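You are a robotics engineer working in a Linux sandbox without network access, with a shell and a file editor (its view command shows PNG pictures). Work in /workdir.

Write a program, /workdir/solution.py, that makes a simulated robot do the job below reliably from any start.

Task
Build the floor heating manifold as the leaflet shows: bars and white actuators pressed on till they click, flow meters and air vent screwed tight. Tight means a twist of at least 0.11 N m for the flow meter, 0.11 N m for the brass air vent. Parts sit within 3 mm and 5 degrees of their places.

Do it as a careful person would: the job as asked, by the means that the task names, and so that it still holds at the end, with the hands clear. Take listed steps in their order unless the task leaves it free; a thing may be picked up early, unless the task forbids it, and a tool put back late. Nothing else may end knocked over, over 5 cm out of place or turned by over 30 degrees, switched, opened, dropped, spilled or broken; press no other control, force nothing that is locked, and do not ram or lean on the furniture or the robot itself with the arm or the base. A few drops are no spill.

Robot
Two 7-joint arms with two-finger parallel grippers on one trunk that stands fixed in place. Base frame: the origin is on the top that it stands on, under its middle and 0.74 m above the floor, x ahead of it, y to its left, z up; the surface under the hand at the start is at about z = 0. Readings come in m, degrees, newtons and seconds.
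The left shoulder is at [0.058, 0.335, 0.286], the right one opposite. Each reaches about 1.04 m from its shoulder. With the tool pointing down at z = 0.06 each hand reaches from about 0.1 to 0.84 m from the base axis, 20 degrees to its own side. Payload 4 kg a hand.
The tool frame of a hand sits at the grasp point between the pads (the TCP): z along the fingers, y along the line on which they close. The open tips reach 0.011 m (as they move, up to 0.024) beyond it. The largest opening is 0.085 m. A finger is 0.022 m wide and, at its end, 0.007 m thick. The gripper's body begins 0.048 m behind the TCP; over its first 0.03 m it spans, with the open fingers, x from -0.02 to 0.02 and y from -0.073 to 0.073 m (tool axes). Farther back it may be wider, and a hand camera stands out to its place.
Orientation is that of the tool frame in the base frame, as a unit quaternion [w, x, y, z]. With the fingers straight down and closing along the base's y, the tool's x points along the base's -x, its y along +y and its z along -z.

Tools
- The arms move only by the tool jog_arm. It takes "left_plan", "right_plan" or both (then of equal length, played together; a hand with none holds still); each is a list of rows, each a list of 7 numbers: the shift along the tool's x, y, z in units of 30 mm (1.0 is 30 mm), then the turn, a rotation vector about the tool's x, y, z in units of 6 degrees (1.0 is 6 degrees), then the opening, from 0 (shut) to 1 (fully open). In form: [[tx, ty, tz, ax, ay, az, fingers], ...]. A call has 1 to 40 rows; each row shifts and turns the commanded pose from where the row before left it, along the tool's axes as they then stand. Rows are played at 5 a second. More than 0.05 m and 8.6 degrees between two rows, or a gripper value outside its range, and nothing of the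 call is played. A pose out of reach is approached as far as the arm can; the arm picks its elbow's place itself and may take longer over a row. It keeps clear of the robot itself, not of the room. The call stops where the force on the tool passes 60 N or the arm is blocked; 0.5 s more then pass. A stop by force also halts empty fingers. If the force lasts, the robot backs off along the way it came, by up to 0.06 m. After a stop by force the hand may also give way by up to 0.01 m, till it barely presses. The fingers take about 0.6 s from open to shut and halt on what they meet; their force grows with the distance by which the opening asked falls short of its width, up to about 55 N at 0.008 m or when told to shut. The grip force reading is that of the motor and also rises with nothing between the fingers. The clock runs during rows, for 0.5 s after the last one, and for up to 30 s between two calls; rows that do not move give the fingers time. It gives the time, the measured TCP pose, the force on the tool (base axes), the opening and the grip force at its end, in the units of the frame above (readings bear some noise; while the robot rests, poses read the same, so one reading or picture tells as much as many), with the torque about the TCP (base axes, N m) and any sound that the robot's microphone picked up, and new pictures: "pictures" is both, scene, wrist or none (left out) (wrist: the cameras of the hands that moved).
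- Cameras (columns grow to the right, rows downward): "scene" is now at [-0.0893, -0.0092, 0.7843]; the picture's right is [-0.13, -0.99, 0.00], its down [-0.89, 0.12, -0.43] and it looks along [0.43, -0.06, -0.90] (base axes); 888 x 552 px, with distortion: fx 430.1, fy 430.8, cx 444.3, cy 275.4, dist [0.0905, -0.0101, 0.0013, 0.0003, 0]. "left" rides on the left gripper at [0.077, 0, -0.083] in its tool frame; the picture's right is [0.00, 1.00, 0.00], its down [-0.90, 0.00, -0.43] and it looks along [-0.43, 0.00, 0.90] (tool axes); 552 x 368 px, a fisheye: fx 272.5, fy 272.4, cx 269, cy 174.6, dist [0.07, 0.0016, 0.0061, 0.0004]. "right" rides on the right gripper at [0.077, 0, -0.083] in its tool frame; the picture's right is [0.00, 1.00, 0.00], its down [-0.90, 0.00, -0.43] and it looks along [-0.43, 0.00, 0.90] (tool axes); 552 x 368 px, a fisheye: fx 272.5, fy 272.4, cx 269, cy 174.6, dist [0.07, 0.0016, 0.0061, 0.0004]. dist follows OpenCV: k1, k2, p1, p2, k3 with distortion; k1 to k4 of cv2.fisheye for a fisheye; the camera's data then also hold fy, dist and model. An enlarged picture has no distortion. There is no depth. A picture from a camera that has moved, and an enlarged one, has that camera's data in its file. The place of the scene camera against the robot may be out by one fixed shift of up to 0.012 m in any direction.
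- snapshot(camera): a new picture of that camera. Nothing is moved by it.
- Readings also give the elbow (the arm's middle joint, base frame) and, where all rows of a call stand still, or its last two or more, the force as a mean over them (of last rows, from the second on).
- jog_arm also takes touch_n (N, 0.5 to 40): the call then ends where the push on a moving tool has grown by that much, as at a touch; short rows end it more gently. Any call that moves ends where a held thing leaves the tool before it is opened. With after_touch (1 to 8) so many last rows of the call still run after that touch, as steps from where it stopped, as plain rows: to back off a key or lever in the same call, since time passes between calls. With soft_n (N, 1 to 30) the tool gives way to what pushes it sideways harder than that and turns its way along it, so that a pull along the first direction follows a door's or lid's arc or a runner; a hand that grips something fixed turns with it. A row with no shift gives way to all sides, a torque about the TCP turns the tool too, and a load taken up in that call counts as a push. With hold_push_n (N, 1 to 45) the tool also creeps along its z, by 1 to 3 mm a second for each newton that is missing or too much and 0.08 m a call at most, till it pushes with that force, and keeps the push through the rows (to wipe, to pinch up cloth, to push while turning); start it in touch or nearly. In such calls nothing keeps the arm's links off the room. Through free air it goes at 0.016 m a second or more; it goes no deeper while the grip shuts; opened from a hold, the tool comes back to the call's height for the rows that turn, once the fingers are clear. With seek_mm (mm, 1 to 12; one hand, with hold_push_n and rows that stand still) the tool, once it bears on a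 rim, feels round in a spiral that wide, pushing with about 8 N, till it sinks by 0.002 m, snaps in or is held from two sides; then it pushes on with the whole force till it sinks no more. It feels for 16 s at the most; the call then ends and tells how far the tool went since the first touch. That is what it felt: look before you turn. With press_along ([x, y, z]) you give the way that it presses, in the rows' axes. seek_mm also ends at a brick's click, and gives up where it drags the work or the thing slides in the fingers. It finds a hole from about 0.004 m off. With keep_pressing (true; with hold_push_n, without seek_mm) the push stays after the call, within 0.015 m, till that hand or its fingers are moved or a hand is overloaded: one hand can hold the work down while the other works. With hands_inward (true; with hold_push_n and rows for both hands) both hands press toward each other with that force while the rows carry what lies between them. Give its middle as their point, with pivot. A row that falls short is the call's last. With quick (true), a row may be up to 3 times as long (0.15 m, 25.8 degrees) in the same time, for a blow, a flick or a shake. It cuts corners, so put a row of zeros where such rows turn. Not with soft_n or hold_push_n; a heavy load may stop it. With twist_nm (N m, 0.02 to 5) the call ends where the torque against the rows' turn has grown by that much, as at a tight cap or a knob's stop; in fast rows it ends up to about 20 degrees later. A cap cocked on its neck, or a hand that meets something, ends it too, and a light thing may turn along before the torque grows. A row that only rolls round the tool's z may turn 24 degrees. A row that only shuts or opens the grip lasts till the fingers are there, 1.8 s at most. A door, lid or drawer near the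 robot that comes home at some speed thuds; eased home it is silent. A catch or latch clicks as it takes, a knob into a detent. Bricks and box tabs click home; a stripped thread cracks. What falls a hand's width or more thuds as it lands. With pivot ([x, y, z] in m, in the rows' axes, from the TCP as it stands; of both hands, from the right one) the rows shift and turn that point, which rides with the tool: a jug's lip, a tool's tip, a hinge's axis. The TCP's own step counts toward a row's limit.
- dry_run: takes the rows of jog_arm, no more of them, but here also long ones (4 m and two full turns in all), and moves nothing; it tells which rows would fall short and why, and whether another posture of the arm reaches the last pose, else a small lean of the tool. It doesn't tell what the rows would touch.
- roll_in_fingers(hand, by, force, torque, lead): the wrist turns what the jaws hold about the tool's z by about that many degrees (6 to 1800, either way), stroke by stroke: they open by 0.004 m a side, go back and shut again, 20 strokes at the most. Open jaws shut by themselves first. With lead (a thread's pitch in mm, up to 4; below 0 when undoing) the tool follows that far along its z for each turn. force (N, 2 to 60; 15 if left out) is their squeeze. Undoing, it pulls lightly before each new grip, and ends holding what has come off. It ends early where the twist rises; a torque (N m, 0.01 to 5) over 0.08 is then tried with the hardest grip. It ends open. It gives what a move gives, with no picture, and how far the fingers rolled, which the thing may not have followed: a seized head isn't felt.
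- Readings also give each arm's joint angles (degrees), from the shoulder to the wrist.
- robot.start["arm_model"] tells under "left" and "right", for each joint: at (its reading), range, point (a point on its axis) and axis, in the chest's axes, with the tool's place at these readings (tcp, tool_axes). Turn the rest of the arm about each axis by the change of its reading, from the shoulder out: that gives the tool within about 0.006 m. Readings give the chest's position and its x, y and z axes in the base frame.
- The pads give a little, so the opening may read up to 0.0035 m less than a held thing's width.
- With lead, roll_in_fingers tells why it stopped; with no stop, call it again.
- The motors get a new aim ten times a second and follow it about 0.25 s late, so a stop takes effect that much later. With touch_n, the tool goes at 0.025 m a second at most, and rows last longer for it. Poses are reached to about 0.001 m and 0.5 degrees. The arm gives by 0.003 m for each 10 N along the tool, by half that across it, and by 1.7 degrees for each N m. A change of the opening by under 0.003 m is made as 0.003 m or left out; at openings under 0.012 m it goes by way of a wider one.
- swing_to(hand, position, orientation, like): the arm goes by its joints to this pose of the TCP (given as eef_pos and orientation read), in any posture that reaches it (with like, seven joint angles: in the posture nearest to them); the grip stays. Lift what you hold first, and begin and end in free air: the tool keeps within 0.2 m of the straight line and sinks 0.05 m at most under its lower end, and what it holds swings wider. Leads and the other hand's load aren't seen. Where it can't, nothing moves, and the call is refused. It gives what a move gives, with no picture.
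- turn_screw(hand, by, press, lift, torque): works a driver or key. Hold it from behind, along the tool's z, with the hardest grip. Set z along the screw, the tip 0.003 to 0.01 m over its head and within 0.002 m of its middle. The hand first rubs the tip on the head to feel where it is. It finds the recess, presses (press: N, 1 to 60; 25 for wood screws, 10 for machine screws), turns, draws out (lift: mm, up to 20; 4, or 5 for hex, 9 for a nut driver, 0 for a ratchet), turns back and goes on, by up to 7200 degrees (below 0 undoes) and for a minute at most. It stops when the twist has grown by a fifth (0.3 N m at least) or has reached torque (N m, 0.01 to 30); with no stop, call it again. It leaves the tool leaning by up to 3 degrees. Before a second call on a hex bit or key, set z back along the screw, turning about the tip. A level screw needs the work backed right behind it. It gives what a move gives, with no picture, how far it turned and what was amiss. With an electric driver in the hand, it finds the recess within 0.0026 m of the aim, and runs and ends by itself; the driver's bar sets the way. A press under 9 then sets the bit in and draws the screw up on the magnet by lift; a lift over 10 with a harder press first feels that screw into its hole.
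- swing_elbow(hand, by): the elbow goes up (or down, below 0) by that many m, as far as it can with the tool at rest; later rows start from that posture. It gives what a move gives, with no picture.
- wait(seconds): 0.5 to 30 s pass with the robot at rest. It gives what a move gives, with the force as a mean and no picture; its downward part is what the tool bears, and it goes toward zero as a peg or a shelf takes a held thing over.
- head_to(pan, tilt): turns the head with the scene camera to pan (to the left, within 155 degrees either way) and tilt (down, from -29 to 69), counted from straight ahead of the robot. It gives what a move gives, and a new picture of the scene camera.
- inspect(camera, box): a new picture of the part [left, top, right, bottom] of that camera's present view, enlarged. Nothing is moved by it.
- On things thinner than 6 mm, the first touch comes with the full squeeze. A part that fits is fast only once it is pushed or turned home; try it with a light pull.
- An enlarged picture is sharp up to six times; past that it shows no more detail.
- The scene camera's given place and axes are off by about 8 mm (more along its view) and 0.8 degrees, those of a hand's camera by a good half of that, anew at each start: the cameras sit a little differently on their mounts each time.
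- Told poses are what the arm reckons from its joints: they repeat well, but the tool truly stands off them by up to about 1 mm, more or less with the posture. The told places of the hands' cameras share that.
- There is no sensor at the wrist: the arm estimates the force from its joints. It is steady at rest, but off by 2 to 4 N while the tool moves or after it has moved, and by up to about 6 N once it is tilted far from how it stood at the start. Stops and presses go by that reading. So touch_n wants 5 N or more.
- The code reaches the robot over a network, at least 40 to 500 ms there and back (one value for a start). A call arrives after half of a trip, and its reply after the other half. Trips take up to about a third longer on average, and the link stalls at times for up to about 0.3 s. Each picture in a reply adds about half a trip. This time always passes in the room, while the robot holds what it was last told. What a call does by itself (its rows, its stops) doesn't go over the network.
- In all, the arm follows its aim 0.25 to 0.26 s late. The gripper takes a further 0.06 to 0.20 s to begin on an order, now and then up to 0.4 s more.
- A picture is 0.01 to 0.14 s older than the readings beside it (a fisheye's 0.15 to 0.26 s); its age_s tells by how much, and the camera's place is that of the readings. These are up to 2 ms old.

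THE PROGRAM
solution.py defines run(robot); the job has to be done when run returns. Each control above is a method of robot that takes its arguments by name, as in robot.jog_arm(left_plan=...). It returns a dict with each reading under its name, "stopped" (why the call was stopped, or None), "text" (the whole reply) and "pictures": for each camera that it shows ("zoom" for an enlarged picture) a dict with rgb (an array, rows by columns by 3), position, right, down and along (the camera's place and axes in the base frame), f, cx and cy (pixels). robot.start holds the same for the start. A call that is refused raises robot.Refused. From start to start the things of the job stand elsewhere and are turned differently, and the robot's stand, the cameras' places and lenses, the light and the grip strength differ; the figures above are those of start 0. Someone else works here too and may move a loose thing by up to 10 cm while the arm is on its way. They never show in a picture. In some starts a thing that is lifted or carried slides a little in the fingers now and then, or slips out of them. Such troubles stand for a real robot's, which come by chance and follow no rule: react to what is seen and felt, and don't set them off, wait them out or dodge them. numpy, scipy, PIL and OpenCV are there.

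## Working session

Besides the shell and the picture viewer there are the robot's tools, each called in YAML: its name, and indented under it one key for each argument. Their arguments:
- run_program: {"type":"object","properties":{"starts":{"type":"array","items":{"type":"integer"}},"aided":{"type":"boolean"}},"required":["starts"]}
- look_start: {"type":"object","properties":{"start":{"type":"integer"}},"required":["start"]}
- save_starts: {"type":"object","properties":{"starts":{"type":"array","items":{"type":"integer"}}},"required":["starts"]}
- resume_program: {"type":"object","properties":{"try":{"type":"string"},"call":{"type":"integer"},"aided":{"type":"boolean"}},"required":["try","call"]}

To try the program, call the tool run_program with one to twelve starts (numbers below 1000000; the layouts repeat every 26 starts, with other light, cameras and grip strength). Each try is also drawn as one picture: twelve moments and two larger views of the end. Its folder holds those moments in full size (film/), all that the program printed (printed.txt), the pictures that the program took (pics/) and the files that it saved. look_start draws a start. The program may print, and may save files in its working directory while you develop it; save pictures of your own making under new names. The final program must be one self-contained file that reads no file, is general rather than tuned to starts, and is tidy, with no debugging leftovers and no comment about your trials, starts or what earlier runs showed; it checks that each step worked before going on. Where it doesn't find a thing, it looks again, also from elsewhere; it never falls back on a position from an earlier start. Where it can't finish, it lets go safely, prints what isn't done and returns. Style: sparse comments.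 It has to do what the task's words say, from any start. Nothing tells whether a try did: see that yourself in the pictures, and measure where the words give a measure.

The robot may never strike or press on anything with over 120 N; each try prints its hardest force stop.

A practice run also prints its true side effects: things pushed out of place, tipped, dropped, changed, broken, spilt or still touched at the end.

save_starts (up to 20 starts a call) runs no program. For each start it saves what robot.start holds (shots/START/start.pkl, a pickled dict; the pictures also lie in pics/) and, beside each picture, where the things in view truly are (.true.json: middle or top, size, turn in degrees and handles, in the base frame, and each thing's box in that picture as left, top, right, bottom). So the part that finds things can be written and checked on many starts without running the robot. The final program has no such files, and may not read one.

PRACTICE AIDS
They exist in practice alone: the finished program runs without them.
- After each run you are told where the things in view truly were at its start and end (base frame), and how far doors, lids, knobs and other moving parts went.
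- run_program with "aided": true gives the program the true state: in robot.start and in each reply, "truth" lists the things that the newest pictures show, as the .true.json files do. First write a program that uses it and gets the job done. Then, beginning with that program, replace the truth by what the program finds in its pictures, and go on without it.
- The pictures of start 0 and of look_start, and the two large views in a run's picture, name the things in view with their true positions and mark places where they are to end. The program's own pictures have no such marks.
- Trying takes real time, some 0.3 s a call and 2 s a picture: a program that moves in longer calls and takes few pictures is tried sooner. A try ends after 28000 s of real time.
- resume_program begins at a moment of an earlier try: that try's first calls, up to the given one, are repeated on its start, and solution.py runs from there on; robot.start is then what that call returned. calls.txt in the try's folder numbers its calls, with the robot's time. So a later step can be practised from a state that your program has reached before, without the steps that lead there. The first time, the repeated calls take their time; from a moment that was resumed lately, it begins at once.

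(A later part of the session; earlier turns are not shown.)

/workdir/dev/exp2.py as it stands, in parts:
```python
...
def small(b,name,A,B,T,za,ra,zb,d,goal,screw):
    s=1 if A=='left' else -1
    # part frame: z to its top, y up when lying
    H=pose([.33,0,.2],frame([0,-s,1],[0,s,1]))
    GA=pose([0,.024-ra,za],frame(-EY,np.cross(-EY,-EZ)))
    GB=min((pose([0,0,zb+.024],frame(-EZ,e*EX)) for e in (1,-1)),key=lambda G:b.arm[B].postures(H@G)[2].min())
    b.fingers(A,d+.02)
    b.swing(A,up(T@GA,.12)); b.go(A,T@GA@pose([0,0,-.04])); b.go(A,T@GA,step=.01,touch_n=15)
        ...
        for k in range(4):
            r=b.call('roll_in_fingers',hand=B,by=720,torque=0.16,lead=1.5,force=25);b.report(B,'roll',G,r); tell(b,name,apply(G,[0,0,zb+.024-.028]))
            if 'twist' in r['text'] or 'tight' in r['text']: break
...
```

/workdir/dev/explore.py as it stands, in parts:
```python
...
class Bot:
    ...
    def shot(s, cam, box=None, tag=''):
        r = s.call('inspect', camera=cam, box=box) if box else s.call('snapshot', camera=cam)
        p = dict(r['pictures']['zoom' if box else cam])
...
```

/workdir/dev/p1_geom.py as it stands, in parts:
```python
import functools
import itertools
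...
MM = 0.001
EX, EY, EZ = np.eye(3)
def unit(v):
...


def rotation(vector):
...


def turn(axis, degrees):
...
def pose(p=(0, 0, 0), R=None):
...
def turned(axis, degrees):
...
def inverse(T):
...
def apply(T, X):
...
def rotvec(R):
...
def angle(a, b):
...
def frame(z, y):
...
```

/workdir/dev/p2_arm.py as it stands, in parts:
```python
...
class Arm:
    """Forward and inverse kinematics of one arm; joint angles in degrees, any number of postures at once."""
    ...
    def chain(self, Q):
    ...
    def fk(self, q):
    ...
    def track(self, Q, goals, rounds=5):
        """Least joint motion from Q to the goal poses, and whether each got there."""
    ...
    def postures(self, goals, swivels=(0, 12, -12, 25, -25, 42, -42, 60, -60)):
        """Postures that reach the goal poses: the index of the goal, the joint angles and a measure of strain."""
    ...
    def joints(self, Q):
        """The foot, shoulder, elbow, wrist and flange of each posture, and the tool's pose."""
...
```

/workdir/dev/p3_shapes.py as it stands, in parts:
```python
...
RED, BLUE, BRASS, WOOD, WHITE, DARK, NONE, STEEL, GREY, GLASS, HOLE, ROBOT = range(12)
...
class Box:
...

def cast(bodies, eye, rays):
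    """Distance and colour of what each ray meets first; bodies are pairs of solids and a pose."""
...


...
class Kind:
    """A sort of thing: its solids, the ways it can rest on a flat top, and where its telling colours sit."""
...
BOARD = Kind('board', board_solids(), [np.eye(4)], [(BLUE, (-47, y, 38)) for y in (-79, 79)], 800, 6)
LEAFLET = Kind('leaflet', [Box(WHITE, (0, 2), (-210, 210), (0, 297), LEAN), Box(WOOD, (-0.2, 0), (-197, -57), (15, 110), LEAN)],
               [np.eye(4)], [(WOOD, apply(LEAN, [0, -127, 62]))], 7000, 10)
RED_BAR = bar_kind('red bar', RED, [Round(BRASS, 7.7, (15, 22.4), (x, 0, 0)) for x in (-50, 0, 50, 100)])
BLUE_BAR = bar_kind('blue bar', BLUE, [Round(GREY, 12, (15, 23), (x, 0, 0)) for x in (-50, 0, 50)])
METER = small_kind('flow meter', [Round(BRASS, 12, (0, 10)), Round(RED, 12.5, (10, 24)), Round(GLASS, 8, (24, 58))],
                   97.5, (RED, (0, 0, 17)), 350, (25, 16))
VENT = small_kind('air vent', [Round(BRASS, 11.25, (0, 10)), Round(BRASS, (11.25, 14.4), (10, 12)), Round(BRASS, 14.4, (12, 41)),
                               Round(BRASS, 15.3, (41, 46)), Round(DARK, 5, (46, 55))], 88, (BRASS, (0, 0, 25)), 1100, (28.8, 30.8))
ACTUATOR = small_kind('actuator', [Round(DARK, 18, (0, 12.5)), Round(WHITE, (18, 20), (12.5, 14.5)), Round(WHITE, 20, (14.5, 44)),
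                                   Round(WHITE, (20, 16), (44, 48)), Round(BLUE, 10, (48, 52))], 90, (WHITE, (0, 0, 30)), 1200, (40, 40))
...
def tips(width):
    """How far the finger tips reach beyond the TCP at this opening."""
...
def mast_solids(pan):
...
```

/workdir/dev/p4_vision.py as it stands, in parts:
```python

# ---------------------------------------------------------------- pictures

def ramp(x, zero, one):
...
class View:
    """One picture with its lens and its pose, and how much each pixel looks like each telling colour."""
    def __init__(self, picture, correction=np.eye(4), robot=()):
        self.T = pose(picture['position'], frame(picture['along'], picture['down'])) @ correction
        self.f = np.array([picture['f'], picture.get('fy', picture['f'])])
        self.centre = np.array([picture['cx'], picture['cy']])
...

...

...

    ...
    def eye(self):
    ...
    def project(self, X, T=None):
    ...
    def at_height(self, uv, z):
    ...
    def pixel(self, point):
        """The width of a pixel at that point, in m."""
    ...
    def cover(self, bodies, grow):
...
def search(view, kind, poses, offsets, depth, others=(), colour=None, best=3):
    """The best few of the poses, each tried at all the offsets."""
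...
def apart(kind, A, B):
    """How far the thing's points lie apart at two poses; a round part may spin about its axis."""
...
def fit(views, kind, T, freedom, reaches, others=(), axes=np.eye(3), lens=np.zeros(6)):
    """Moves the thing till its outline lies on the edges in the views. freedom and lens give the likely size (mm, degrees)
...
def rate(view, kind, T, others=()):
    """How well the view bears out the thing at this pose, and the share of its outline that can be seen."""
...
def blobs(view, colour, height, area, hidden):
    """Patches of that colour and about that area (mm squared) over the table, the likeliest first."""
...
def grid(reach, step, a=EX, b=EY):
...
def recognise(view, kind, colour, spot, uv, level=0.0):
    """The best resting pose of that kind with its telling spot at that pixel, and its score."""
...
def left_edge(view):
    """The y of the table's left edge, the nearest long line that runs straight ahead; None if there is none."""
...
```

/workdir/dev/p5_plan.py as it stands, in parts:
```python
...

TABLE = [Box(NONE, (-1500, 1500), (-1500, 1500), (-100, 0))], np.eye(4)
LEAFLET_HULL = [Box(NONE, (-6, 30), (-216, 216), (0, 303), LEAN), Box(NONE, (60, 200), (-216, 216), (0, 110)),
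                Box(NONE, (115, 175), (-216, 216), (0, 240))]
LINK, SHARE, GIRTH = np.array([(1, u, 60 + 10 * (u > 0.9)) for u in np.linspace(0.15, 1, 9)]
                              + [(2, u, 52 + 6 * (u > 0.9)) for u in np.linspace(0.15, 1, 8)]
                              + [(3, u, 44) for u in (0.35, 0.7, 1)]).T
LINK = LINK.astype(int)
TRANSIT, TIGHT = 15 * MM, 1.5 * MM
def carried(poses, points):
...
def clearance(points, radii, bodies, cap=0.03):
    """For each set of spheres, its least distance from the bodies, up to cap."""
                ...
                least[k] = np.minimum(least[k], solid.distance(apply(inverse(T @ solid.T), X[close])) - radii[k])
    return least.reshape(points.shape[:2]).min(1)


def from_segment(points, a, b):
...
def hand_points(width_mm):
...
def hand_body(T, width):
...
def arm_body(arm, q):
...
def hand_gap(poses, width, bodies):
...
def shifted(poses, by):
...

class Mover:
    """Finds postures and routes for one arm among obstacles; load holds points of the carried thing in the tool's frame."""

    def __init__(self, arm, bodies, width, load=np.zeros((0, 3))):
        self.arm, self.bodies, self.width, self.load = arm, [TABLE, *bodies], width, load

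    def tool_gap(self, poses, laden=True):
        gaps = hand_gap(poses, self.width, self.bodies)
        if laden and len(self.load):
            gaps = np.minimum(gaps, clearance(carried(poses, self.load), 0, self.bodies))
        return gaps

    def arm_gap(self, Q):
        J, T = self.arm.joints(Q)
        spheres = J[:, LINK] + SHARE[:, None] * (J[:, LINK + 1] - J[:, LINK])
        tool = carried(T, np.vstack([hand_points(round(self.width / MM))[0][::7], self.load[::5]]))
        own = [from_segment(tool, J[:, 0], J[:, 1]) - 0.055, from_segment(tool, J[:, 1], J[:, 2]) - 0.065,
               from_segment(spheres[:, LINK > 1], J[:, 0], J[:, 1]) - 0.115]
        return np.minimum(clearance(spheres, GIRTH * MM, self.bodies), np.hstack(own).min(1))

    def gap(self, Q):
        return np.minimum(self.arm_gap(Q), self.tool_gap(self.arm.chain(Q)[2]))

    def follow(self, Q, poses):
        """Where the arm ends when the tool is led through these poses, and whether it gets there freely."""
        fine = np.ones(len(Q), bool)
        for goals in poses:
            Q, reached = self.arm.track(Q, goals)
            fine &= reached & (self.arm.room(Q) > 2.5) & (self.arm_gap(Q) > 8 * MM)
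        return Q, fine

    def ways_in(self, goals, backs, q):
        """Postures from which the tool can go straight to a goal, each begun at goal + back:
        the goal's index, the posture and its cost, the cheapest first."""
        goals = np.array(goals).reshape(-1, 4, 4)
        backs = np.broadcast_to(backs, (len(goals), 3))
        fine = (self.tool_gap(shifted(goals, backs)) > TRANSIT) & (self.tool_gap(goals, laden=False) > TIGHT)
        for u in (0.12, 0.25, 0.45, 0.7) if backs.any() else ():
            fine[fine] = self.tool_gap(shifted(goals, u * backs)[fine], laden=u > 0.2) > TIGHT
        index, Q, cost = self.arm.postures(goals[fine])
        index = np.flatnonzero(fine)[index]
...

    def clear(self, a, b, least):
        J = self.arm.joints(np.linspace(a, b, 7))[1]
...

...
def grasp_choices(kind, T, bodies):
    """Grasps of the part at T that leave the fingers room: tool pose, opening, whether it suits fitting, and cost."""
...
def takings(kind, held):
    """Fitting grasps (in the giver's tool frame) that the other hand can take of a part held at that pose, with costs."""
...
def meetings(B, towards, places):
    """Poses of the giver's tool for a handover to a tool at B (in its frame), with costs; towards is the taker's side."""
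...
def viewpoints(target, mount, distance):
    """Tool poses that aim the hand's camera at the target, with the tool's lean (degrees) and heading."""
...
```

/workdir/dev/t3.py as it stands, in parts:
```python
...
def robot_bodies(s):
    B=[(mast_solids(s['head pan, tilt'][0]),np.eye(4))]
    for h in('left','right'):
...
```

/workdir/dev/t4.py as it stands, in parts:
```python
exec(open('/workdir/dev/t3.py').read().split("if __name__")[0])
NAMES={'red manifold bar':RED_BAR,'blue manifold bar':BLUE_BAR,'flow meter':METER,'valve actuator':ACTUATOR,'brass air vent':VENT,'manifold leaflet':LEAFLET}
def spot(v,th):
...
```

View /workdir/tmp/m.png

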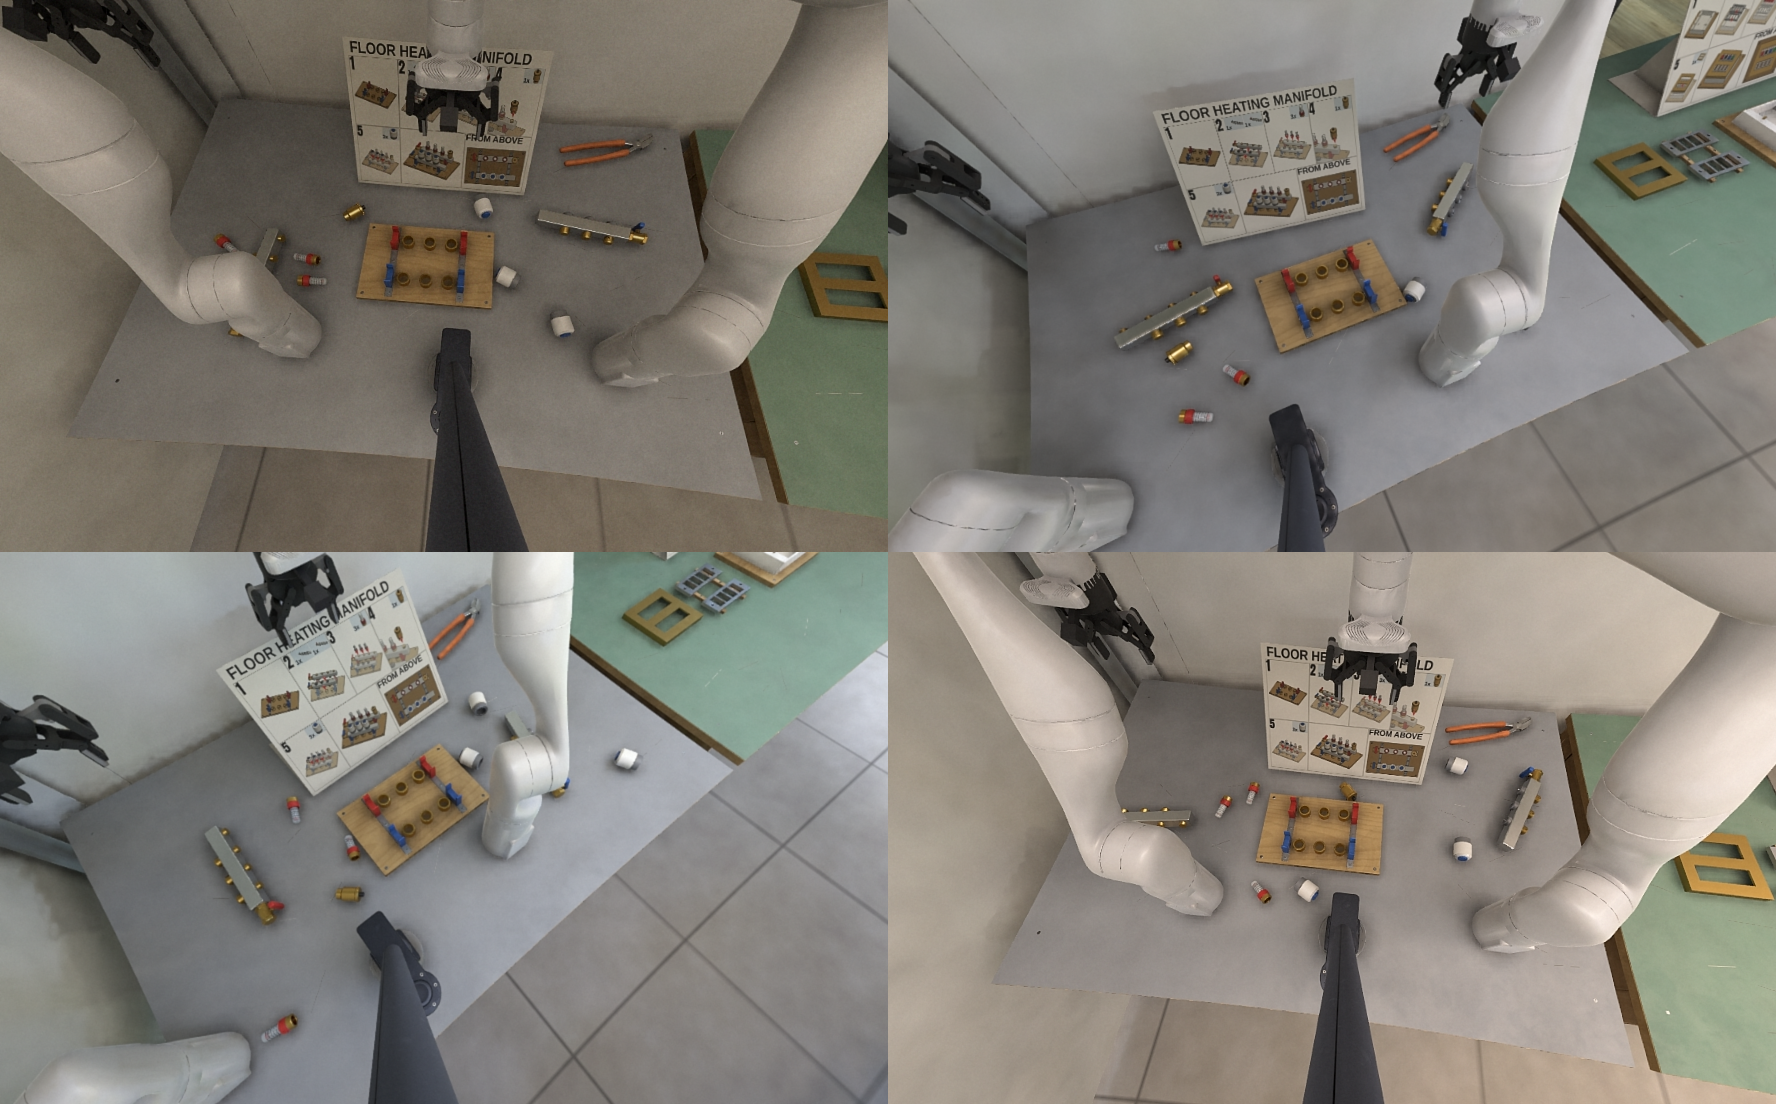

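```bash
cd /workdir && python3 - <<'E'
s=open('dev/p5_plan.py').read()
a=s.index('class Mover:'); b=s.index('    def clear(self, a, b, least):')
s=s[:a]+'''class Mover:
    """Finds postures and routes for one arm among obstacles; load holds points of the carried thing in the tool's frame."""

    def __init__(self, arm, bodies, width, load=np.zeros((0, 3))):
        self.arm, self.bodies, self.width, self.load = arm, list(bodies), width, load

    def tool_gap(self, poses):
        """The gap round the hand and its load on a journey, which keeps above whatever may lie on the table."""
        bodies = [*self.bodies, CLUTTER]
        gaps = hand_gap(poses, self.width, bodies)
        return np.minimum(gaps, clearance(carried(poses, self.load), 0, bodies)) if len(self.load) else gaps

    def arm_gap(self, Q):
        J, T = self.arm.joints(Q)
        spheres = J[:, LINK] + SHARE[:, None] * (J[:, LINK + 1] - J[:, LINK])
        tool = carried(T, np.vstack([hand_points(round(self.width / MM))[0][::7], self.load[::5]]))
        own = [from_segment(tool, J[:, 0], J[:, 1]) - 0.055, from_segment(tool, J[:, 1], J[:, 2]) - 0.065,
               from_segment(spheres[:, LINK > 1], J[:, 0], J[:, 1]) - 0.115]
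        return np.minimum(clearance(spheres, GIRTH * MM, [*self.bodies, CLUTTER]), np.hstack(own).min(1))

    def gap(self, Q):
        return np.minimum(self.arm_gap(Q), self.tool_gap(self.arm.chain(Q)[2]))

    def follow(self, Q, poses):
        """Where the arm ends when the tool is led through these poses, and whether it gets there freely."""
        Q, fine = Q.copy(), np.ones(len(Q), bool)
        for goals in poses:
            if fine.any():
                Q[fine], reached = self.arm.track(Q[fine], goals[fine])
                fine[fine] = reached & (self.arm.room(Q[fine]) > 2.5) & (self.arm_gap(Q[fine]) > 8 * MM)
        return Q, fine

    def ways_in(self, goals, costs, vias=None, roll=0, most=60):
        """Postures from which the tool can go to a goal by way of goal + each of its vias, and roll there:
        the goal's index, the posture at the first via and its cost."""
        goals, costs = np.array(goals).reshape(-1, 4, 4), np.array(costs, float)
        stations = np.zeros((1, len(goals), 3))
        if vias is not None:
            corners = np.concatenate([np.broadcast_to(vias, (len(goals), *np.shape(vias)[-2:])).transpose(1, 0, 2), stations])
            stations = np.array([a + u * (b - a) for a, b in zip(corners, corners[1:]) for u in (0, 0.4, 0.75)] + [corners[-1]])
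        path = np.array([shifted(goals, station) for station in stations])
        fine = self.tool_gap(path[0]) > TRANSIT
        for poses in path[:0:-1]:
            fine[fine] = hand_gap(poses[fine], self.width, [*self.bodies, TABLE]) > TIGHT
        found = [np.zeros(0, int)], [np.zeros((0, 7))], [np.zeros(0)]
        order = np.flatnonzero(fine)[np.argsort(costs[fine])]
        for batch in np.split(order, range(most, len(order), most)) if len(order) else ():
            index, Q, cost = self.arm.postures(goals[batch])
            index = batch[index]
            start, fine = self.follow(Q, path[::-2, index])
            fine &= self.follow(Q, [goals[index] @ turned(EZ, a) for a in range(30, roll + 1, 30)])[1]
            if fine.any():
                fine[fine] = self.arm_gap(start[fine]) > TRANSIT
            for pile, part in zip(found, (index, start, costs[index] + cost + (np.abs(start - Q).max(1, initial=0) / 50) ** 2)):
                pile.append(part[fine])
            if len(set(np.concatenate(found[0]))) > most / 4:
                break
        return tuple(np.concatenate(pile) for pile in found)

'''+s[b:]
s=s.replace('''TABLE = [Box(NONE, (-1500, 1500), (-1500, 1500), (-100, 0))], np.eye(4)
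''','''TABLE = [Box(NONE, (-1500, 1500), (-1500, 1500), (-100, 0))], np.eye(4)
CLUTTER = TABLE[0], pose(0.045 * EZ)
''')
s=s.replace('''    return least.reshape(points.shape[:2]).min(1)''','''    return least.reshape(points.shape[:2]).min(1, initial=cap)''')
open('dev/p5_plan.py','w').write(s)
s=open('dev/p4_vision.py').read()
s=s.replace('''        self.T = pose(picture['position'], frame(picture['along'], picture['down'])) @ correction
''','''        self.told = pose(picture['position'], frame(picture['along'], picture['down']))
        self.T = self.told @ correction
''')
open('dev/p4_vision.py','w').write(s)
E
cat > dev/p6_robot.py <<'E'


# ---------------------------------------------------------------- the robot

class Trouble(Exception):
    """A step did not work out; the job may try it again."""


class Link:
    """Passes calls to the robot and keeps its latest readings."""

    def __init__(self, robot):
        self.robot, self.state = robot, dict(robot.start)

    def call(self, name, **args):
        try:
            reply = getattr(self.robot, name)(**args)
        except self.robot.Refused as refusal:
            raise Trouble(f'{name} was refused: {refusal}') from None
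        self.state.update(reply)
        return reply


def between(A, B, step, degrees=7):
    """Evenly spaced poses from A (left out) to B."""
    distance, swing = gap(A, B)
    n = int(max(distance / step, swing / degrees)) + 1
    spin = rotvec(A[:3, :3].T @ B[:3, :3])
    return [pose(A[:3, 3] + u * (B[:3, 3] - A[:3, 3]), A[:3, :3] @ rotation(u * spin)) for u in np.arange(1, n + 1) / n]


class Hand:
    """One arm with its gripper and its camera. kind and held tell what it holds and where, in the tool's frame;
    trail is the way back out of a tight place."""

    def __init__(self, link, side):
        self.link, self.side, self.sign = link, side, 1 if side == 'left' else -1
        self.arm = Arm(link.state['arm_model'][side], pose(link.state['chest position']))
        self.lens = View(link.state['pictures'][side])
        self.mount, self.correction = inverse(self.T) @ self.lens.T, np.eye(4)
        self.opening, self.kind, self.held, self.grip, self.home, self.trail = 0.085, None, None, 0, None, []

    def reading(self, name):
        return np.array(self.link.state[f'{self.side}_{name}'], float)

    @property
    def T(self):
        return pose(self.reading('eef_pos'), Rotation.from_quat(np.roll(self.reading('orientation'), -1)).as_matrix())

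    @property
    def q(self):
        return self.reading('joint angles')

    @property
    def width(self):
        return float(np.clip(self.reading('grip_width'), 0, 0.085))

    def load(self):
        return [(self.kind.solids, self.T @ self.held)] if self.kind else []

    def bodies(self, q=None):
        return [arm_body(self.arm, self.q if q is None else q), hand_body(self.T if q is None else self.arm.fk(q), self.width)]

    def check_load(self):
        if self.kind and self.opening == 0 and self.width < min(self.grip - 3 * MM, self.kind.top_width - 4 * MM):
            kind, self.kind = self.kind, None
            raise Dropped(kind, apply(self.T @ self.held, kind.middle))

    def play(self, poses, **options):
        """Leads the tool through the poses, a row for each, and gives the last reply."""
        poses, reply = [self.T, *poses], {}
        steps = [inverse(A) @ B for A, B in zip(poses, poses[1:])]
        rows = [[*(S[:3, 3] / 0.03).round(6).tolist(), *(np.degrees(rotvec(S)) / 6).round(6).tolist(), self.opening / 0.085]
                for S in steps]
        while rows and not reply.get('stopped'):
            reply, rows = self.link.call('jog_arm', **{f'{self.side}_plan': rows[:40]}, **options), rows[40:]
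        self.check_load()
        return reply

    def line(self, goal, step=0.02):
        stopped = self.play(between(self.T, goal, step))['stopped']
        if stopped or gap(self.T, goal)[0] > 6 * MM:
            raise Trouble(f'the {self.side} hand did not get through: {stopped or "out of reach"}')

    def touch(self, goal, force):
        """Goes slowly towards the goal, and tells whether it met something on the way."""
        return bool(self.play(between(self.T, goal, 3 * MM), touch_n=force)['stopped'])

    def fingers(self, opening):
        self.opening = float(np.clip(opening, 0, 0.085))
        self.play([self.T])

    def take(self, kind, held, width):
        self.fingers(0)
        if not width - 5 * MM < self.width < width + 4 * MM:
            raise Trouble(f'the fingers shut to {self.width / MM:.0f} mm on the {kind.name}')
        self.kind, self.held, self.grip = kind, held, self.width

    def let_go(self, play):
        self.kind = None
        self.fingers(self.width + play)

    def back_out(self):
        while self.trail:
            self.line(self.trail.pop())

    def swing(self, q, tries=2):
        """Goes to the posture along a straight line of joint angles."""
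        for goal in np.linspace(self.q, q, int(np.abs(q - self.q).max() / 70) + 2)[1:]:
            T = self.arm.fk(goal)
            try:
                reply = self.link.call('swing_to', hand=self.side, position=T[:3, 3].tolist(), like=goal.tolist(),
                                       orientation=np.roll(Rotation.from_matrix(T[:3, :3]).as_quat(), 1).tolist())
            except Trouble:
                if not tries:
                    raise
                self.swing((self.q + goal) / 2, tries - 1)
                self.swing(goal, tries - 1)
                continue
            self.check_load()
            if reply['stopped']:
                raise Trouble(f'the {self.side} arm was stopped: {reply["stopped"]}')

    def picture(self, target=None, radius=0):
        """The whole view of the hand's camera, or the part round the target, enlarged."""
        if target is None:
            return self.link.call('snapshot', camera=self.side)['pictures'][self.side]
        camera = self.T @ self.mount @ self.correction
        ring = frame(target - camera[:3, 3], camera[:3, 1])[:, :2].T * radius
        uv = self.lens.project(target + np.vstack([ring, -ring]), camera)
        side = int(np.clip(np.ptp(uv, axis=0).max(), 60, min(self.lens.shape)))
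        corner = np.clip(uv.mean(0) - side / 2, 0, np.array(self.lens.shape[::-1]) - side).astype(int)
        return self.link.call('inspect', camera=self.side, box=[*corner.tolist(), *(corner + side).tolist()])['pictures']['zoom']
E
python3 - <<'E'
s=open('/workdir/dev/p6_robot.py').read()
s=s.replace('''class Link:''','''class Dropped(Trouble):
    def __init__(self, kind, place):
        super().__init__(f'the {kind.name} slipped out of the fingers')
        self.kind, self.place = kind, place


class Link:''')
open('/workdir/dev/p6_robot.py','w').write(s)
E
cat > dev/p7_job.py <<'E'


# ---------------------------------------------------------------- the work place

class Thing:
    """A loose part as last seen; close tells that a hand's camera saw it from near by."""

    def __init__(self, kind, T, score, close):
        self.kind, self.T, self.score, self.close = kind, T, score, close

    @property
    def middle(self):
        return apply(self.T, self.kind.middle)

    @property
    def body(self):
        return self.kind.solids, self.T

    def overlaps(self, bodies):
        core = self.kind.middle + 0.6 * (self.kind.skin - self.kind.middle)
        return clearance(apply(self.T, core)[None], 0, bodies)[0] < 0


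class Bench:
    """What is known of the work place, and the ways to look at it and to move about in it."""

    def __init__(self, robot):
        self.link = Link(robot)
        self.hands = [Hand(self.link, side) for side in ('left', 'right')]
        self.scene_correction = np.eye(4)
        self.edge = self.leaflet = self.board = None
        self.fitted, self.loose = [], []
        self.random, self.whim = np.random.default_rng(1), 0

    def other(self, hand):
        return self.hands[hand is self.hands[0]]

    def mast(self):
        return mast_solids(self.link.state['head pan, tilt'][0]), np.eye(4)

    def manifold(self):
        return [] if self.board is None else [(BOARD.solids, self.board), *((kind.solids, self.board @ seat) for kind, seat in self.fitted)]

    def obstacles(self, without=None):
        wall = max((self.edge or 0) / MM + 60, 435)
        room = [Box(NONE, (680, 1000), (-1500, 1500), (0, 1500)), Box(NONE, (-1000, 1000), (wall, wall + 400), (0, 1500)),
                Box(NONE, (-220, 0), (-90, 90), (520, 900))]
        if self.leaflet is None:
            room.append(Box(NONE, (400, 700), (-700, 450), (0, 280)))
        leaflet = [] if self.leaflet is None else [(LEAFLET_HULL, self.leaflet)]
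        return [(room, np.eye(4)), self.mast(), *leaflet, *self.manifold(), *(thing.body for thing in self.loose if thing is not without)]

    def mover(self, hand, width=None, without=None, beside=None):
        """A planner for this hand, with the other one where it is, or as given."""
        other = self.other(hand)
        beside = [*other.bodies(), *other.load()] if beside is None else beside
        load = apply(hand.held, hand.kind.skin) if hand.kind else np.zeros((0, 3))
        return Mover(hand.arm, [*self.obstacles(without), *beside], hand.width if width is None else width, load)

    def ranked(self, hand, ways):
        """The ways in, as cost, goal index and posture, the best first; a whim varies the choice after a failure."""
        index, Q, cost = ways
        cost = cost + np.abs(Q - hand.q).max(1, initial=0) / 300 + self.whim * self.random.random(index.max(initial=0) + 1)[index]
        return [(cost[k], index[k], Q[k]) for k in np.argsort(cost)]

    def travel(self, hand, ways):
        """Takes the arm to the first of the ranked postures that it finds a route to, and gives its goal's index."""
        mover = self.mover(hand)
        for _, index, q in ways[:3] + ways[3::max(1, len(ways) // 5)]:
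            route = mover.route(hand.q, q)
            if route:
                for waypoint in route:
                    hand.swing(waypoint)
                return index
        raise Trouble(f'no way was found for the {hand.side} hand')

    def park(self, hand):
        if hand.home is None:
            y = hand.sign * max(0.3 if hand.sign > 0 else 0.38, hand.sign * ((self.edge or 0.5) - 0.625) + 0.42)
            goals = [pose([0.3, y, 0.42], turn(EZ, heading) @ frame(-EZ, -EY)) for heading in (0, -45, 45, -90, 90, 180)]
            self.travel(hand, self.ranked(hand, self.mover(hand).ways_in(goals, range(len(goals)))))
            hand.home = hand.q
        elif np.abs(hand.q - hand.home).max() > 20 or gap(hand.T, hand.arm.fk(hand.home))[0] > 0.02:
            self.travel(hand, [(0, 0, hand.home)])

    def view(self, hand=None, target=None, radius=0):
        """A new view from a hand's camera, or else from the scene camera."""
        picture = hand.picture(target, radius) if hand else self.link.call('snapshot', camera='scene')['pictures']['scene']
        robot = [self.mast()]
        for each in self.hands:
            arm, gripper = each.bodies()
            robot += [arm, (gripper[0][:2] + gripper[0][6:], gripper[1]) if each is hand else gripper]
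        return View(picture, hand.correction if hand else self.scene_correction, robot)

    def go_and_see(self, target, distance, hands=None, lean=0, heading=None):
        """Aims a hand's camera at the target from that far, and gives that hand."""
        for hand in hands or sorted(self.hands, key=lambda hand: np.linalg.norm(hand.arm.shoulder - target)):
            other = self.other(hand)
            poses, leans, headings = map(np.array, zip(*viewpoints(target, hand.mount[:3, 3], distance)))
            costs = np.abs(leans - lean) / 25 + (0 if heading is None else np.abs((headings - heading + 180) % 360 - 180) / 15)
            screens = [self.mast(), *self.manifold()[1:], *([(LEAFLET.solids, self.leaflet)] if self.leaflet is not None else [])]
            eyes = carried(poses, hand.mount[None, :3, 3])[:, 0]
            costs += 4 * (cast(screens, target + 0.02 * EZ, unit(eyes - target))[0] < distance)
            ways = self.ranked(hand, self.mover(hand, beside=other.bodies(other.home)).ways_in(poses, costs, most=30))
            if ways:
                self.park(other)
                self.travel(hand, ways)
                return hand
        raise Trouble('there is no way to look there')

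    def on_table(self, point):
        return -0.12 < point[0] < 0.72 and (self.edge is None or self.edge - 1.27 < point[1] < self.edge + 0.02)

    def spot(self, view, kind, hidden):
        """Everything in the view that may be of this kind, the likeliest first."""
        found = []
        for colour, at in kind.spots:
            for uv in blobs(view, colour, apply(kind.rests[0], at)[2], kind.area, hidden)[:8]:
                point = view.at_height(uv, 0.03)
                if self.on_table(point):
                    on_board = self.board is not None and (np.abs(apply(inverse(self.board), point)[:2]) < [0.095, 0.15]).all()
                    score, T = recognise(view, kind, colour, at, uv, 0.012 * on_board)
                    if T is not None:
                        found.append(Thing(kind, T, score, view.pixel(point) < 0.8 * MM))
        return sorted(found, key=lambda thing: -thing.score)

    def observe(self, view):
        """Brings the list of loose parts up to date with the view."""
        fixed = [*self.manifold(), (LEAFLET.solids, self.leaflet), *(body for hand in self.hands for body in hand.load())]
        hidden = view.cover([*view.robot, *fixed[1:], (BOARD.solids[3:], self.board)], 2 * MM)
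        unseen = [thing for thing in self.loose if rate(view, thing.kind, thing.T, fixed)[1] < 0.7]
        hidden |= view.cover([thing.body for thing in unseen if thing.close], 3 * MM)
        seen = []
        for group in ((RED_BAR, BLUE_BAR), (METER,), (ACTUATOR, VENT)):
            wanted = [kind for kind in group if self.missing(kind)]
            for thing in sorted((thing for kind in wanted for thing in self.spot(view, kind, hidden)), key=lambda thing: -thing.score):
                if thing.score > LEAST[thing.kind] and not thing.overlaps([*fixed, *(other.body for other in seen)]):
                    thing.close &= rate(view, thing.kind, thing.T)[1] > 0.7
                    seen.append(thing)
            hidden |= view.cover([thing.body for thing in seen], 3 * MM)
        self.loose = seen + [thing for thing in unseen if not thing.overlaps([other.body for other in seen])]

    def missing(self, kind):
        return sum(each is kind for each, _ in STEPS) - sum(each is kind for each, _ in self.fitted)

    def survey_room(self, view):
        self.edge = left_edge(view) or self.edge
        hidden = view.cover(view.robot, 0)
        for kind, name in ((BOARD, 'board'), (LEAFLET, 'leaflet')):
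            found = self.spot(view, kind, hidden)
            if found and found[0].score > LEAST[kind]:
                setattr(self, name, found[0].T)

    def calibrate(self, hand, doubt):
        """Works out how the hand's camera truly sits, and the board's place (known to doubt mm), from four sides."""
        views = []
        for heading in (0, 90, 180, 270):
            middle = apply(self.board, BOARD.middle)
            self.go_and_see(middle, 0.33, [hand], 20, heading)
            views.append(self.view(hand, middle, 0.19))
            if len(views) == 1 and doubt > 3:
                self.board = search(views[0], BOARD, [self.board], grid(30, 2), 2 * MM)[0][1]
            self.board = fit(views, BOARD, self.board, [doubt, doubt, 0, 0, 0, doubt / 5], [12, 9, 6, 4, 2.5, 1.5, 1], lens=[4, 4, 4, 0.5, 0.5, 0.5])
            hand.correction = inverse(views[0].told) @ views[0].T
        if min(rate(view, BOARD, self.board)[0] for view in views) < LEAST[BOARD]:
            raise Trouble(f'the views of the {hand.side} camera do not agree on the board')

    def set_up(self):
        self.edge = left_edge(self.view())
        for hand in self.hands:
            hand.line(shifted(hand.T, max(0, 0.41 - hand.T[2, 3]) * EZ))
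        for hand in self.hands:
            self.park(hand)
        self.link.call('head_to', pan=0, tilt=62)
        scene = self.view()
        self.survey_room(scene)
        if self.board is None or self.leaflet is None:
            raise Trouble('the board or the leaflet is not to be seen')
        for hand, doubt in zip(self.hands, (10, 1)):
            self.calibrate(hand, doubt)
        self.park(self.hands[1])
        scene = self.view()
        fit([scene], BOARD, self.board, np.zeros(6), [20, 14, 10, 6, 4, 3], lens=[8, 8, 8, 0.6, 0.6, 0.6])
        self.scene_correction = inverse(scene.told) @ scene.T
        self.survey_leaflet(scene)
        self.observe(scene)

    def survey_leaflet(self, view):
        found = self.spot(view, LEAFLET, view.cover(view.robot, 0))
        if found and found[0].score > LEAST[LEAFLET]:
            self.leaflet = found[0].T

    def look_over(self):
        for hand in self.hands:
            self.park(hand)
        self.observe(self.view())

    def look_at(self, target, distance, radius=None):
        hand = self.go_and_see(target, distance)
        self.observe(self.view(hand, target, radius) if radius else self.view(hand))

    def find(self, kind):
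        """A loose part of that kind, freshly seen from near by. It looks from ever more places till there is one."""
        middle = (self.edge or self.board[1, 3] + 0.625) - 0.625
        places = [(0.25, -0.5), (0.25, 0.5), (0.1, -0.25), (0.1, 0.25), (0.3, 0), (0.5, -0.45), (0.5, 0.4), (0, -0.5), (0, 0.5)]
        for place in [None, None, *places, None]:
            for _ in range(5):
                things = [thing for thing in self.loose if thing.kind is kind]
                if not things:
                    break
                thing = max(things, key=lambda thing: thing.score + thing.close + self.whim * self.random.random())
                self.loose.remove(thing)
                hand = self.go_and_see(thing.middle, 0.2 + kind.size)
                self.observe(self.view(hand, thing.middle, kind.size + 0.06))
                near = [each for each in self.loose if each.kind is kind and each.close and np.linalg.norm(each.middle - thing.middle) < 0.1]
                if near:
                    return min(near, key=lambda each: np.linalg.norm(each.middle - thing.middle))
            if place is None:
                self.look_over()
            else:
                self.look_at(np.array([place[0], middle + place[1], 0]), 0.4)
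        raise Trouble(f'no {kind.name} is to be found')


# ---------------------------------------------------------------- the job

def seat(row, along, height):
    return pose([row * 0.047, -along * MM, height * MM], turn(EZ, -90))


STEPS = [(RED_BAR, seat(1, 0, 51)), (BLUE_BAR, seat(-1, 0, 51)), *((METER, seat(1, x, 66.5)) for x in (-50, 0, 50)),
         (VENT, seat(1, 100, 66.5)), *((ACTUATOR, seat(-1, x, 66)) for x in (-50, 0, 50))]
LEAST = {BOARD: 0.33, LEAFLET: 0.3, RED_BAR: 0.45, BLUE_BAR: 0.45, METER: 0.42, VENT: 0.45, ACTUATOR: 0.25}
REST = {RED_BAR: 1.5, BLUE_BAR: 1.5, METER: 7.5, VENT: 7.5, ACTUATOR: 2}


def from_above(goals):
    """The vias of a way in that comes along the fingers and ends straight down."""
    return np.array([[0.035 * EZ - 0.075 * G[:3, 2], 0.03 * EZ] for G in goals])


class Job(Bench):
    def check_held(self, hand, more=()):
        """Measures where the part sits in the fingers, with the hand's own camera and any further views."""
        kind, tool = hand.kind, hand.T
        T = tool @ hand.held
        view = self.view(hand, apply(T, kind.middle), kind.size + 0.045)
        pivot = tool @ pose(EZ * (tips(hand.width) - 0.012))
        poses = [pivot @ turned(EY, tilt) @ inverse(pivot) @ T for tilt in range(-24, 25, 4)]
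        starts = [T] + [start for _, start in search(view, kind, poses, grid(12, 1.5, tool[:3, 0], tool[:3, 2]), 1.5 * MM, view.robot, best=1)]
        best = []
        for start in starts:
            found = fit([view, *more], kind, start, [3, 0.7, 3, 0.5, 4, 0.5], [4, 3, 2, 1.2, 0.8], axes=tool[:3, :3])
            best.append((rate(view, kind, found)[0] - 3 * apart(kind, found, T), found))
        score, T = max(best, key=lambda item: item[0])
        if score < 0.2:
            raise Trouble(f'the {kind.name} cannot be made out in the fingers')
        hand.held = inverse(tool) @ T
        return view

    def approach(self, hand, thing, grasp, vias):
        """Goes in by the vias, following the part with the camera."""
        for via in vias:
            hand.line(shifted(thing.T @ grasp, via))
            hand.trail.append(hand.T)
            view = self.view(hand, thing.middle, thing.kind.size + 0.03)
            T = fit([view], thing.kind, thing.T, [3, 3, 0, 0, 0, 3], [5, 3, 2, 1.2], self.manifold())
            if rate(view, thing.kind, T, self.manifold())[0] < 0.7 * LEAST[thing.kind] or apart(thing.kind, T, thing.T) > 8 * MM:
                thing.close = False
                raise Trouble(f'the {thing.kind.name} is not where it was')
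            thing.T = T

    def pick(self, thing):
        kind, choices = thing.kind, []
        for G, opening, upright, cost in grasp_choices(kind, thing.T, self.obstacles(thing)):
            onward = [(None, 0)] if upright else takings(kind, inverse(G) @ thing.T)
            if onward and len(choices) < 30:
                choices.append((G, opening, upright, cost + onward[0][1]))
        plans = []
        for hand, opening in itertools.product(self.hands, {choice[1] for choice in choices}):
            other, some = self.other(hand), [choice for choice in choices if choice[1] == opening]
            goals, costs = [choice[0] for choice in some], [choice[3] for choice in some]
            ways = self.ranked(hand, self.mover(hand, opening, thing, other.bodies(other.home)).ways_in(goals, costs, from_above(goals)))
            if ways:
                plans.append((ways[0][0] + np.linalg.norm(hand.arm.shoulder - thing.middle), hand, some, ways))
        if not plans:
            raise Trouble(f'there is no way to grip the {kind.name}')
        _, hand, some, ways = min(plans, key=lambda plan: plan[0])
        self.park(self.other(hand))
        hand.fingers(some[0][1])
        G, _, upright, _ = some[self.travel(hand, ways)]
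        grasp = inverse(thing.T) @ G
        self.approach(hand, thing, grasp, from_above([G])[0])
        G = thing.T @ grasp
        if hand.touch(G, 10) and gap(hand.T, G)[0] > 3 * MM:
            raise Trouble(f'the fingers met something over the {kind.name}')
        hand.take(kind, inverse(grasp), kind.top_width if upright else kind.width)
        self.loose.remove(thing)
        hand.back_out()
        return hand

    def free_places(self, height, room):
        """Places over the table with their costs; the dearest are those over the board."""
        points = np.array([(x, y, height) for x in (0.22, 0.28, 0.34) for y in np.arange(-0.5, 0.45, 0.05)])
        outside = np.abs(apply(inverse(self.board), points)[:, 1]) - 0.15
        return list(zip(points, 2.5 * ramp(outside, room, 0) + (points[:, 1] / 0.3) ** 2))

    def hand_over(self, giver):
        taker, kind = self.other(giver), giver.kind
        opening = kind.top_width + 16 * MM
        places = [(point, cost + (z - 0.14) / 0.05) for z in (0.14, 0.2, 0.26) for point, cost in self.free_places(z, 0.06)]
        options = []
        for B, cost in takings(kind, giver.held)[:2]:
            poses, costs = map(np.array, zip(*meetings(B, taker.sign, places)))
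            first = np.argsort(costs)[:400]
            poses, costs = poses[first], costs[first] + cost
            index, Q, cost = self.mover(giver, beside=taker.bodies(taker.home)).ways_in(poses, costs, -0.07 * poses[:, None, :3, 2], most=100)
            costs = np.full(len(poses), np.inf)
            np.minimum.at(costs, index, cost)
            met = np.flatnonzero(np.isfinite(costs))
            goals = poses[met] @ B
            ways = self.mover(taker, opening, beside=[]).ways_in(goals, costs[met], -0.09 * goals[:, None, :3, 2])
            for total, k, _ in self.ranked(taker, ways)[:1]:
                q = Q[index == met[k]][cost[index == met[k]].argmin()]
                options.append((total, giver.arm.track(np.array([q]), poses[met[k]], 12)[0][0]))
        if not options:
            self.put_down(giver)
            raise Trouble(f'the {kind.name} cannot be handed over as it is held')
        self.park(taker)
        self.travel(giver, [(total, 0, q) for total, q in sorted(options, key=lambda option: option[0])])
        self.check_held(giver)
        choices = takings(kind, giver.held)
        goals = np.array([giver.T @ B for B, _ in choices]).reshape(-1, 4, 4)
        taker.fingers(opening)
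        ways = self.mover(taker, beside=giver.bodies()).ways_in(goals, [cost for _, cost in choices], -0.09 * goals[:, None, :3, 2])
        grasp = inverse(giver.held) @ choices[self.travel(taker, self.ranked(taker, ways))][0]
        taker.trail.append(taker.T)
        taker.line(giver.T @ giver.held @ grasp @ pose(-0.045 * EZ))
        before = giver.held
        self.check_held(giver, [self.view(taker, apply(giver.T @ giver.held, kind.middle), kind.size + 0.02)])
        if apart(kind, before, giver.held) > (5 * MM if kind.spins else 10 * MM):
            raise Trouble(f'the {kind.name} has slid in the fingers')
        G = giver.T @ giver.held @ grasp
        taker.line(G @ pose(-0.03 * EZ))
        if taker.touch(G, 10) and gap(taker.T, G)[0] > 3 * MM:
            raise Trouble(f'the hands met over the {kind.name}')
        giver.check_load()
        held = inverse(grasp)
        taker.take(kind, pose(held[:3, 3], frame(held[:3, 2], EY)) if kind.spins else held, kind.top_width)
        taker.trail.clear()
        giver.trail.append(giver.T @ pose(-0.07 * EZ))
        giver.let_go(14 * MM)
        giver.back_out()
        self.park(giver)
        return taker

    def put_down(self, hand):
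        kind, goals, costs = hand.kind, [], []
        spins = [turned(EZ, a) for a in (range(0, 360, 30) if kind.spins else [0])]
        points, prices = map(np.array, zip(*self.free_places(0.0, 0.1)))
        free = clearance(points[:, None] + 0.01 * EZ, kind.size + 0.01, self.obstacles()) > 0.01
        for point, rest, yaw, spin in itertools.product(points[free], kind.rests, range(0, 360, 60), spins):
            G = pose(point) @ turned(EZ, yaw) @ rest @ spin @ inverse(hand.held)
            if G[2, 2] < -0.6:
                goals.append(G)
                costs.append(4 * G[2, 2] + 3 * np.linalg.norm(point - hand.T[:3, 3]))
        self.park(self.other(hand))
        ways = self.mover(hand, hand.width + 14 * MM).ways_in(shifted(goals, 2 * MM * EZ), costs, from_above(goals)) if goals else None
        G = goals[self.travel(hand, self.ranked(hand, ways) if goals else [])]
        for via in from_above([G])[0]:
            hand.line(shifted(G, via))
            hand.trail.append(hand.T)
        hand.touch(shifted(G, -6 * MM * EZ), 7)
        self.loose.append(Thing(kind, G @ hand.held, 1, False))
        hand.let_go(14 * MM)
        hand.back_out()

    def refit_board(self, view, others=()):
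        """The board's pose as this view has it, by all that is built on it."""
        whole = Kind('manifold', [solid for solids, T in self.manifold() for solid in moved(solids, inverse(self.board) @ T)], [], [], 0, 4)
        return fit([view], whole, self.board, [1.5, 1.5, 1, 0.1, 0.1, 0.3], [3, 2, 1.2, 0.8], [*others, *(thing.body for thing in self.loose)])

    def set_on(self, hand, seat):
        """Lowers the part onto its seat till it touches, and gives the seat's pose as the hand's camera has it."""
        kind, screwed = hand.kind, hand.kind in (METER, VENT)
        seats = [seat @ turned(EZ, a) for a in (range(0, 360, 30) if kind.spins else [0])]
        goals = [self.board @ each @ inverse(hand.held) for each in seats]
        other, lift = self.other(hand), 0.03 if kind.spins else 0.04
        mover = self.mover(hand, hand.width + 10 * MM, beside=other.bodies(other.home))
        ways = self.ranked(hand, mover.ways_in(goals, np.zeros(len(goals)), [0.1 * EZ, lift * EZ], 180 * screwed))
        self.park(other)
        seat = seats[self.travel(hand, ways)]
        hand.trail.append(hand.T)
        target = self.board @ seat
        for _ in range(4):
            hand.line(shifted(target, lift * EZ) @ inverse(hand.held))
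            view = self.check_held(hand)
            target = self.refit_board(view, hand.load()) @ seat
            if apart(kind, hand.T @ hand.held, shifted(target, lift * EZ)) < 1.2 * MM:
                break
        hand.line(shifted(target, (REST[kind] + 8) * MM * EZ) @ inverse(hand.held), 0.01)
        hand.touch(shifted(target, (REST[kind] - 7) * MM * EZ) @ inverse(hand.held), 8)
        height = ((hand.T @ hand.held)[2, 3] - target[2, 3]) / MM
        if height > REST[kind] + 4:
            raise Trouble(f'the {kind.name} stands {height:.0f} mm over its seat')
        return target

    def press(self, hand):
        """Presses the held part home till it clicks."""
        down = (hand.T[:3, :3].T @ -EZ).tolist()
        heard = self.link.call('jog_arm', **{f'{hand.side}_plan': [[0] * 7] * 10}, hold_push_n=45, press_along=down).get('heard')
        if 'snap' not in str(heard):
            start = hand.T
            heard = hand.play([*between(start, shifted(start, -17 * MM * EZ), 1.5 * MM), *[shifted(start, -17 * MM * EZ)] * 2]).get('heard')
            hand.play([shifted(hand.T, MM * EZ)])
        if 'snap' not in str(heard):
            raise Trouble(f'the {hand.kind.name} did not click')

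    def screw(self, hand, target):
        """Starts the thread, sets the hand true over it and turns the part till it is tight."""
        kind, start = hand.kind, hand.T
        axis = pose((start @ hand.held)[:3, 3])
        hand.play([axis @ turned(EZ, -a) @ inverse(axis) @ start for a in range(7, 141, 7)], hold_push_n=8)
        height = hand.T[2, 3]
        hand.let_go(9 * MM)
        hand.play(between(hand.T, pose([*target[:2, 3], height], frame(-EZ, start[:3, 1])), 0.01))
        rolled = 0
        for _ in range(6):
            reply = self.link.call('roll_in_fingers', hand=hand.side, by=720, torque=0.2, lead=2, force=25)
            rolled += float(reply.get('fingers rolled', 0))
            hand.opening = hand.width
            if 'torque asked for' in str(reply['stopped']) and rolled > 800:
                return
        raise Trouble(f'the {kind.name} does not come tight')

    def seated(self, view, kind, seat):
        """How far the view has the part off its seat, in m and degrees; None if it does not show it there."""
        board = self.refit_board(view)
        others = [(solids, board @ inverse(self.board) @ T) for solids, T in self.manifold()]
        T = fit([view], kind, board @ seat, [1.5, 1.5, 4, 2, 2, 1], [5, 3, 2, 1.2, 0.8], others)
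        if rate(view, kind, T, others)[0] > 0.6 * LEAST[kind]:
            return np.linalg.norm(apply(T, kind.middle) - apply(board @ seat, kind.middle)), angle(T[:3, 2], EZ)

    def build(self, kind, seat):
        hand = next((hand for hand in self.hands if hand.kind), None) or self.pick(self.find(kind))
        self.check_held(hand)
        if hand.held[2, 2] > -0.9:
            hand = self.hand_over(hand)
            self.check_held(hand)
        target = self.set_on(hand, seat)
        if kind in (METER, VENT):
            self.screw(hand, target)
        else:
            self.press(hand)
        hand.let_go(10 * MM * (hand.opening == 0))
        hand.trail = [shifted(hand.T, 0.09 * EZ)]
        hand.back_out()
        off = self.seated(self.view(hand, apply(target, kind.middle), 0.11), kind, seat)
        if off is None or off[0] > 3 * MM or off[1] > 5:
            raise Trouble(f'the {kind.name} does not sit right')
        self.fitted.append((kind, seat))

    def recover(self):
        """Brings both hands into free air."""
        for hand in sorted(self.hands, key=lambda hand: bool(hand.kind)):
            if not hand.kind and hand.opening == 0:
                hand.let_go(14 * MM)
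            hand.back_out()

    def persist(self, name, step, tries):
        """Tries a step till it works, and tells whether it did."""
        for attempt in range(tries):
            self.whim = 0.7 * attempt
            try:
                self.recover()
                step()
                return True
            except Trouble as trouble:
                print(f'{name}: {trouble}')
        return False

    def finish(self):
        for hand in self.hands:
            if hand.kind:
                self.put_down(hand)
            self.park(hand)


def run(robot):
    job = Job(robot)
    if job.persist('looking round', job.set_up, 3):
        for kind, seat in STEPS:
            if not job.persist(kind.name, functools.partial(job.build, kind, seat), 8):
                break
    job.persist('clearing the hands', job.finish, 4)
    left = [kind.name for kind, _ in STEPS[len(job.fitted):]]
    print('Not fitted: ' + ', '.join(left) if left else 'The manifold is built.')
E
python3 - <<'E'
s=open('/workdir/dev/p3_shapes.py').read()
s=s.replace('''def cast(bodies''','''def moved(solids, T):
    copies = [copy.copy(solid) for solid in solids]
    for solid in copies:
        solid.T = T @ solid.T
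    return copies


def cast(bodies''')
open('/workdir/dev/p3_shapes.py','w').write(s)
s=open('/workdir/dev/p1_geom.py').read()
s=s.replace('import functools','import copy\nimport functools')
open('/workdir/dev/p1_geom.py','w').write(s)
E
ls runs/009_start0/pics | head -8; head -12 runs/009_start0/calls.txt | cut -c1-150; df -h /workdir | tail -1; python3 -c "
import pickle;log,shots=pickle.load(open('runs/009_start0/data.pkl','rb'));print(shots[3]['truth'][:2])"
```

```text
072_zoom.json
072_zoom.png
079_zoom.json
079_zoom.png
088_zoom.json
088_zoom.png
093_zoom.json
093_zoom.png
1 7.7 s swing_to
2 14.8 s swing_to
3 16.0 s jog_arm
4 18.1 s swing_to
5 19.5 s jog_arm
6 21.6 s jog_arm
7 22.8 s jog_arm
8 25.0 s jog_arm
9 25.1 s inspect
10 29.1 s swing_to
11 30.3 s jog_arm
12 38.0 s swing_to
/dev/vda        252G  1.8G   80G   3% /
[{'name': 'red manifold bar', 'centre': [0.342, -0.071, 0.053], 'size': [0.248, 0.042, 0.06], 'yaw': -90.0, 'tilt': 0, 'foot_top_z': [0.023, 0.083]}, {'name': 'blue manifold bar', 'centre': [0.248, -0.071, 0.052], 'size': [0.248, 0.042, 0.06], 'yaw': -90.0, 'tilt': 0, 'foot_top_z': [0.022, 0.082]}]
```

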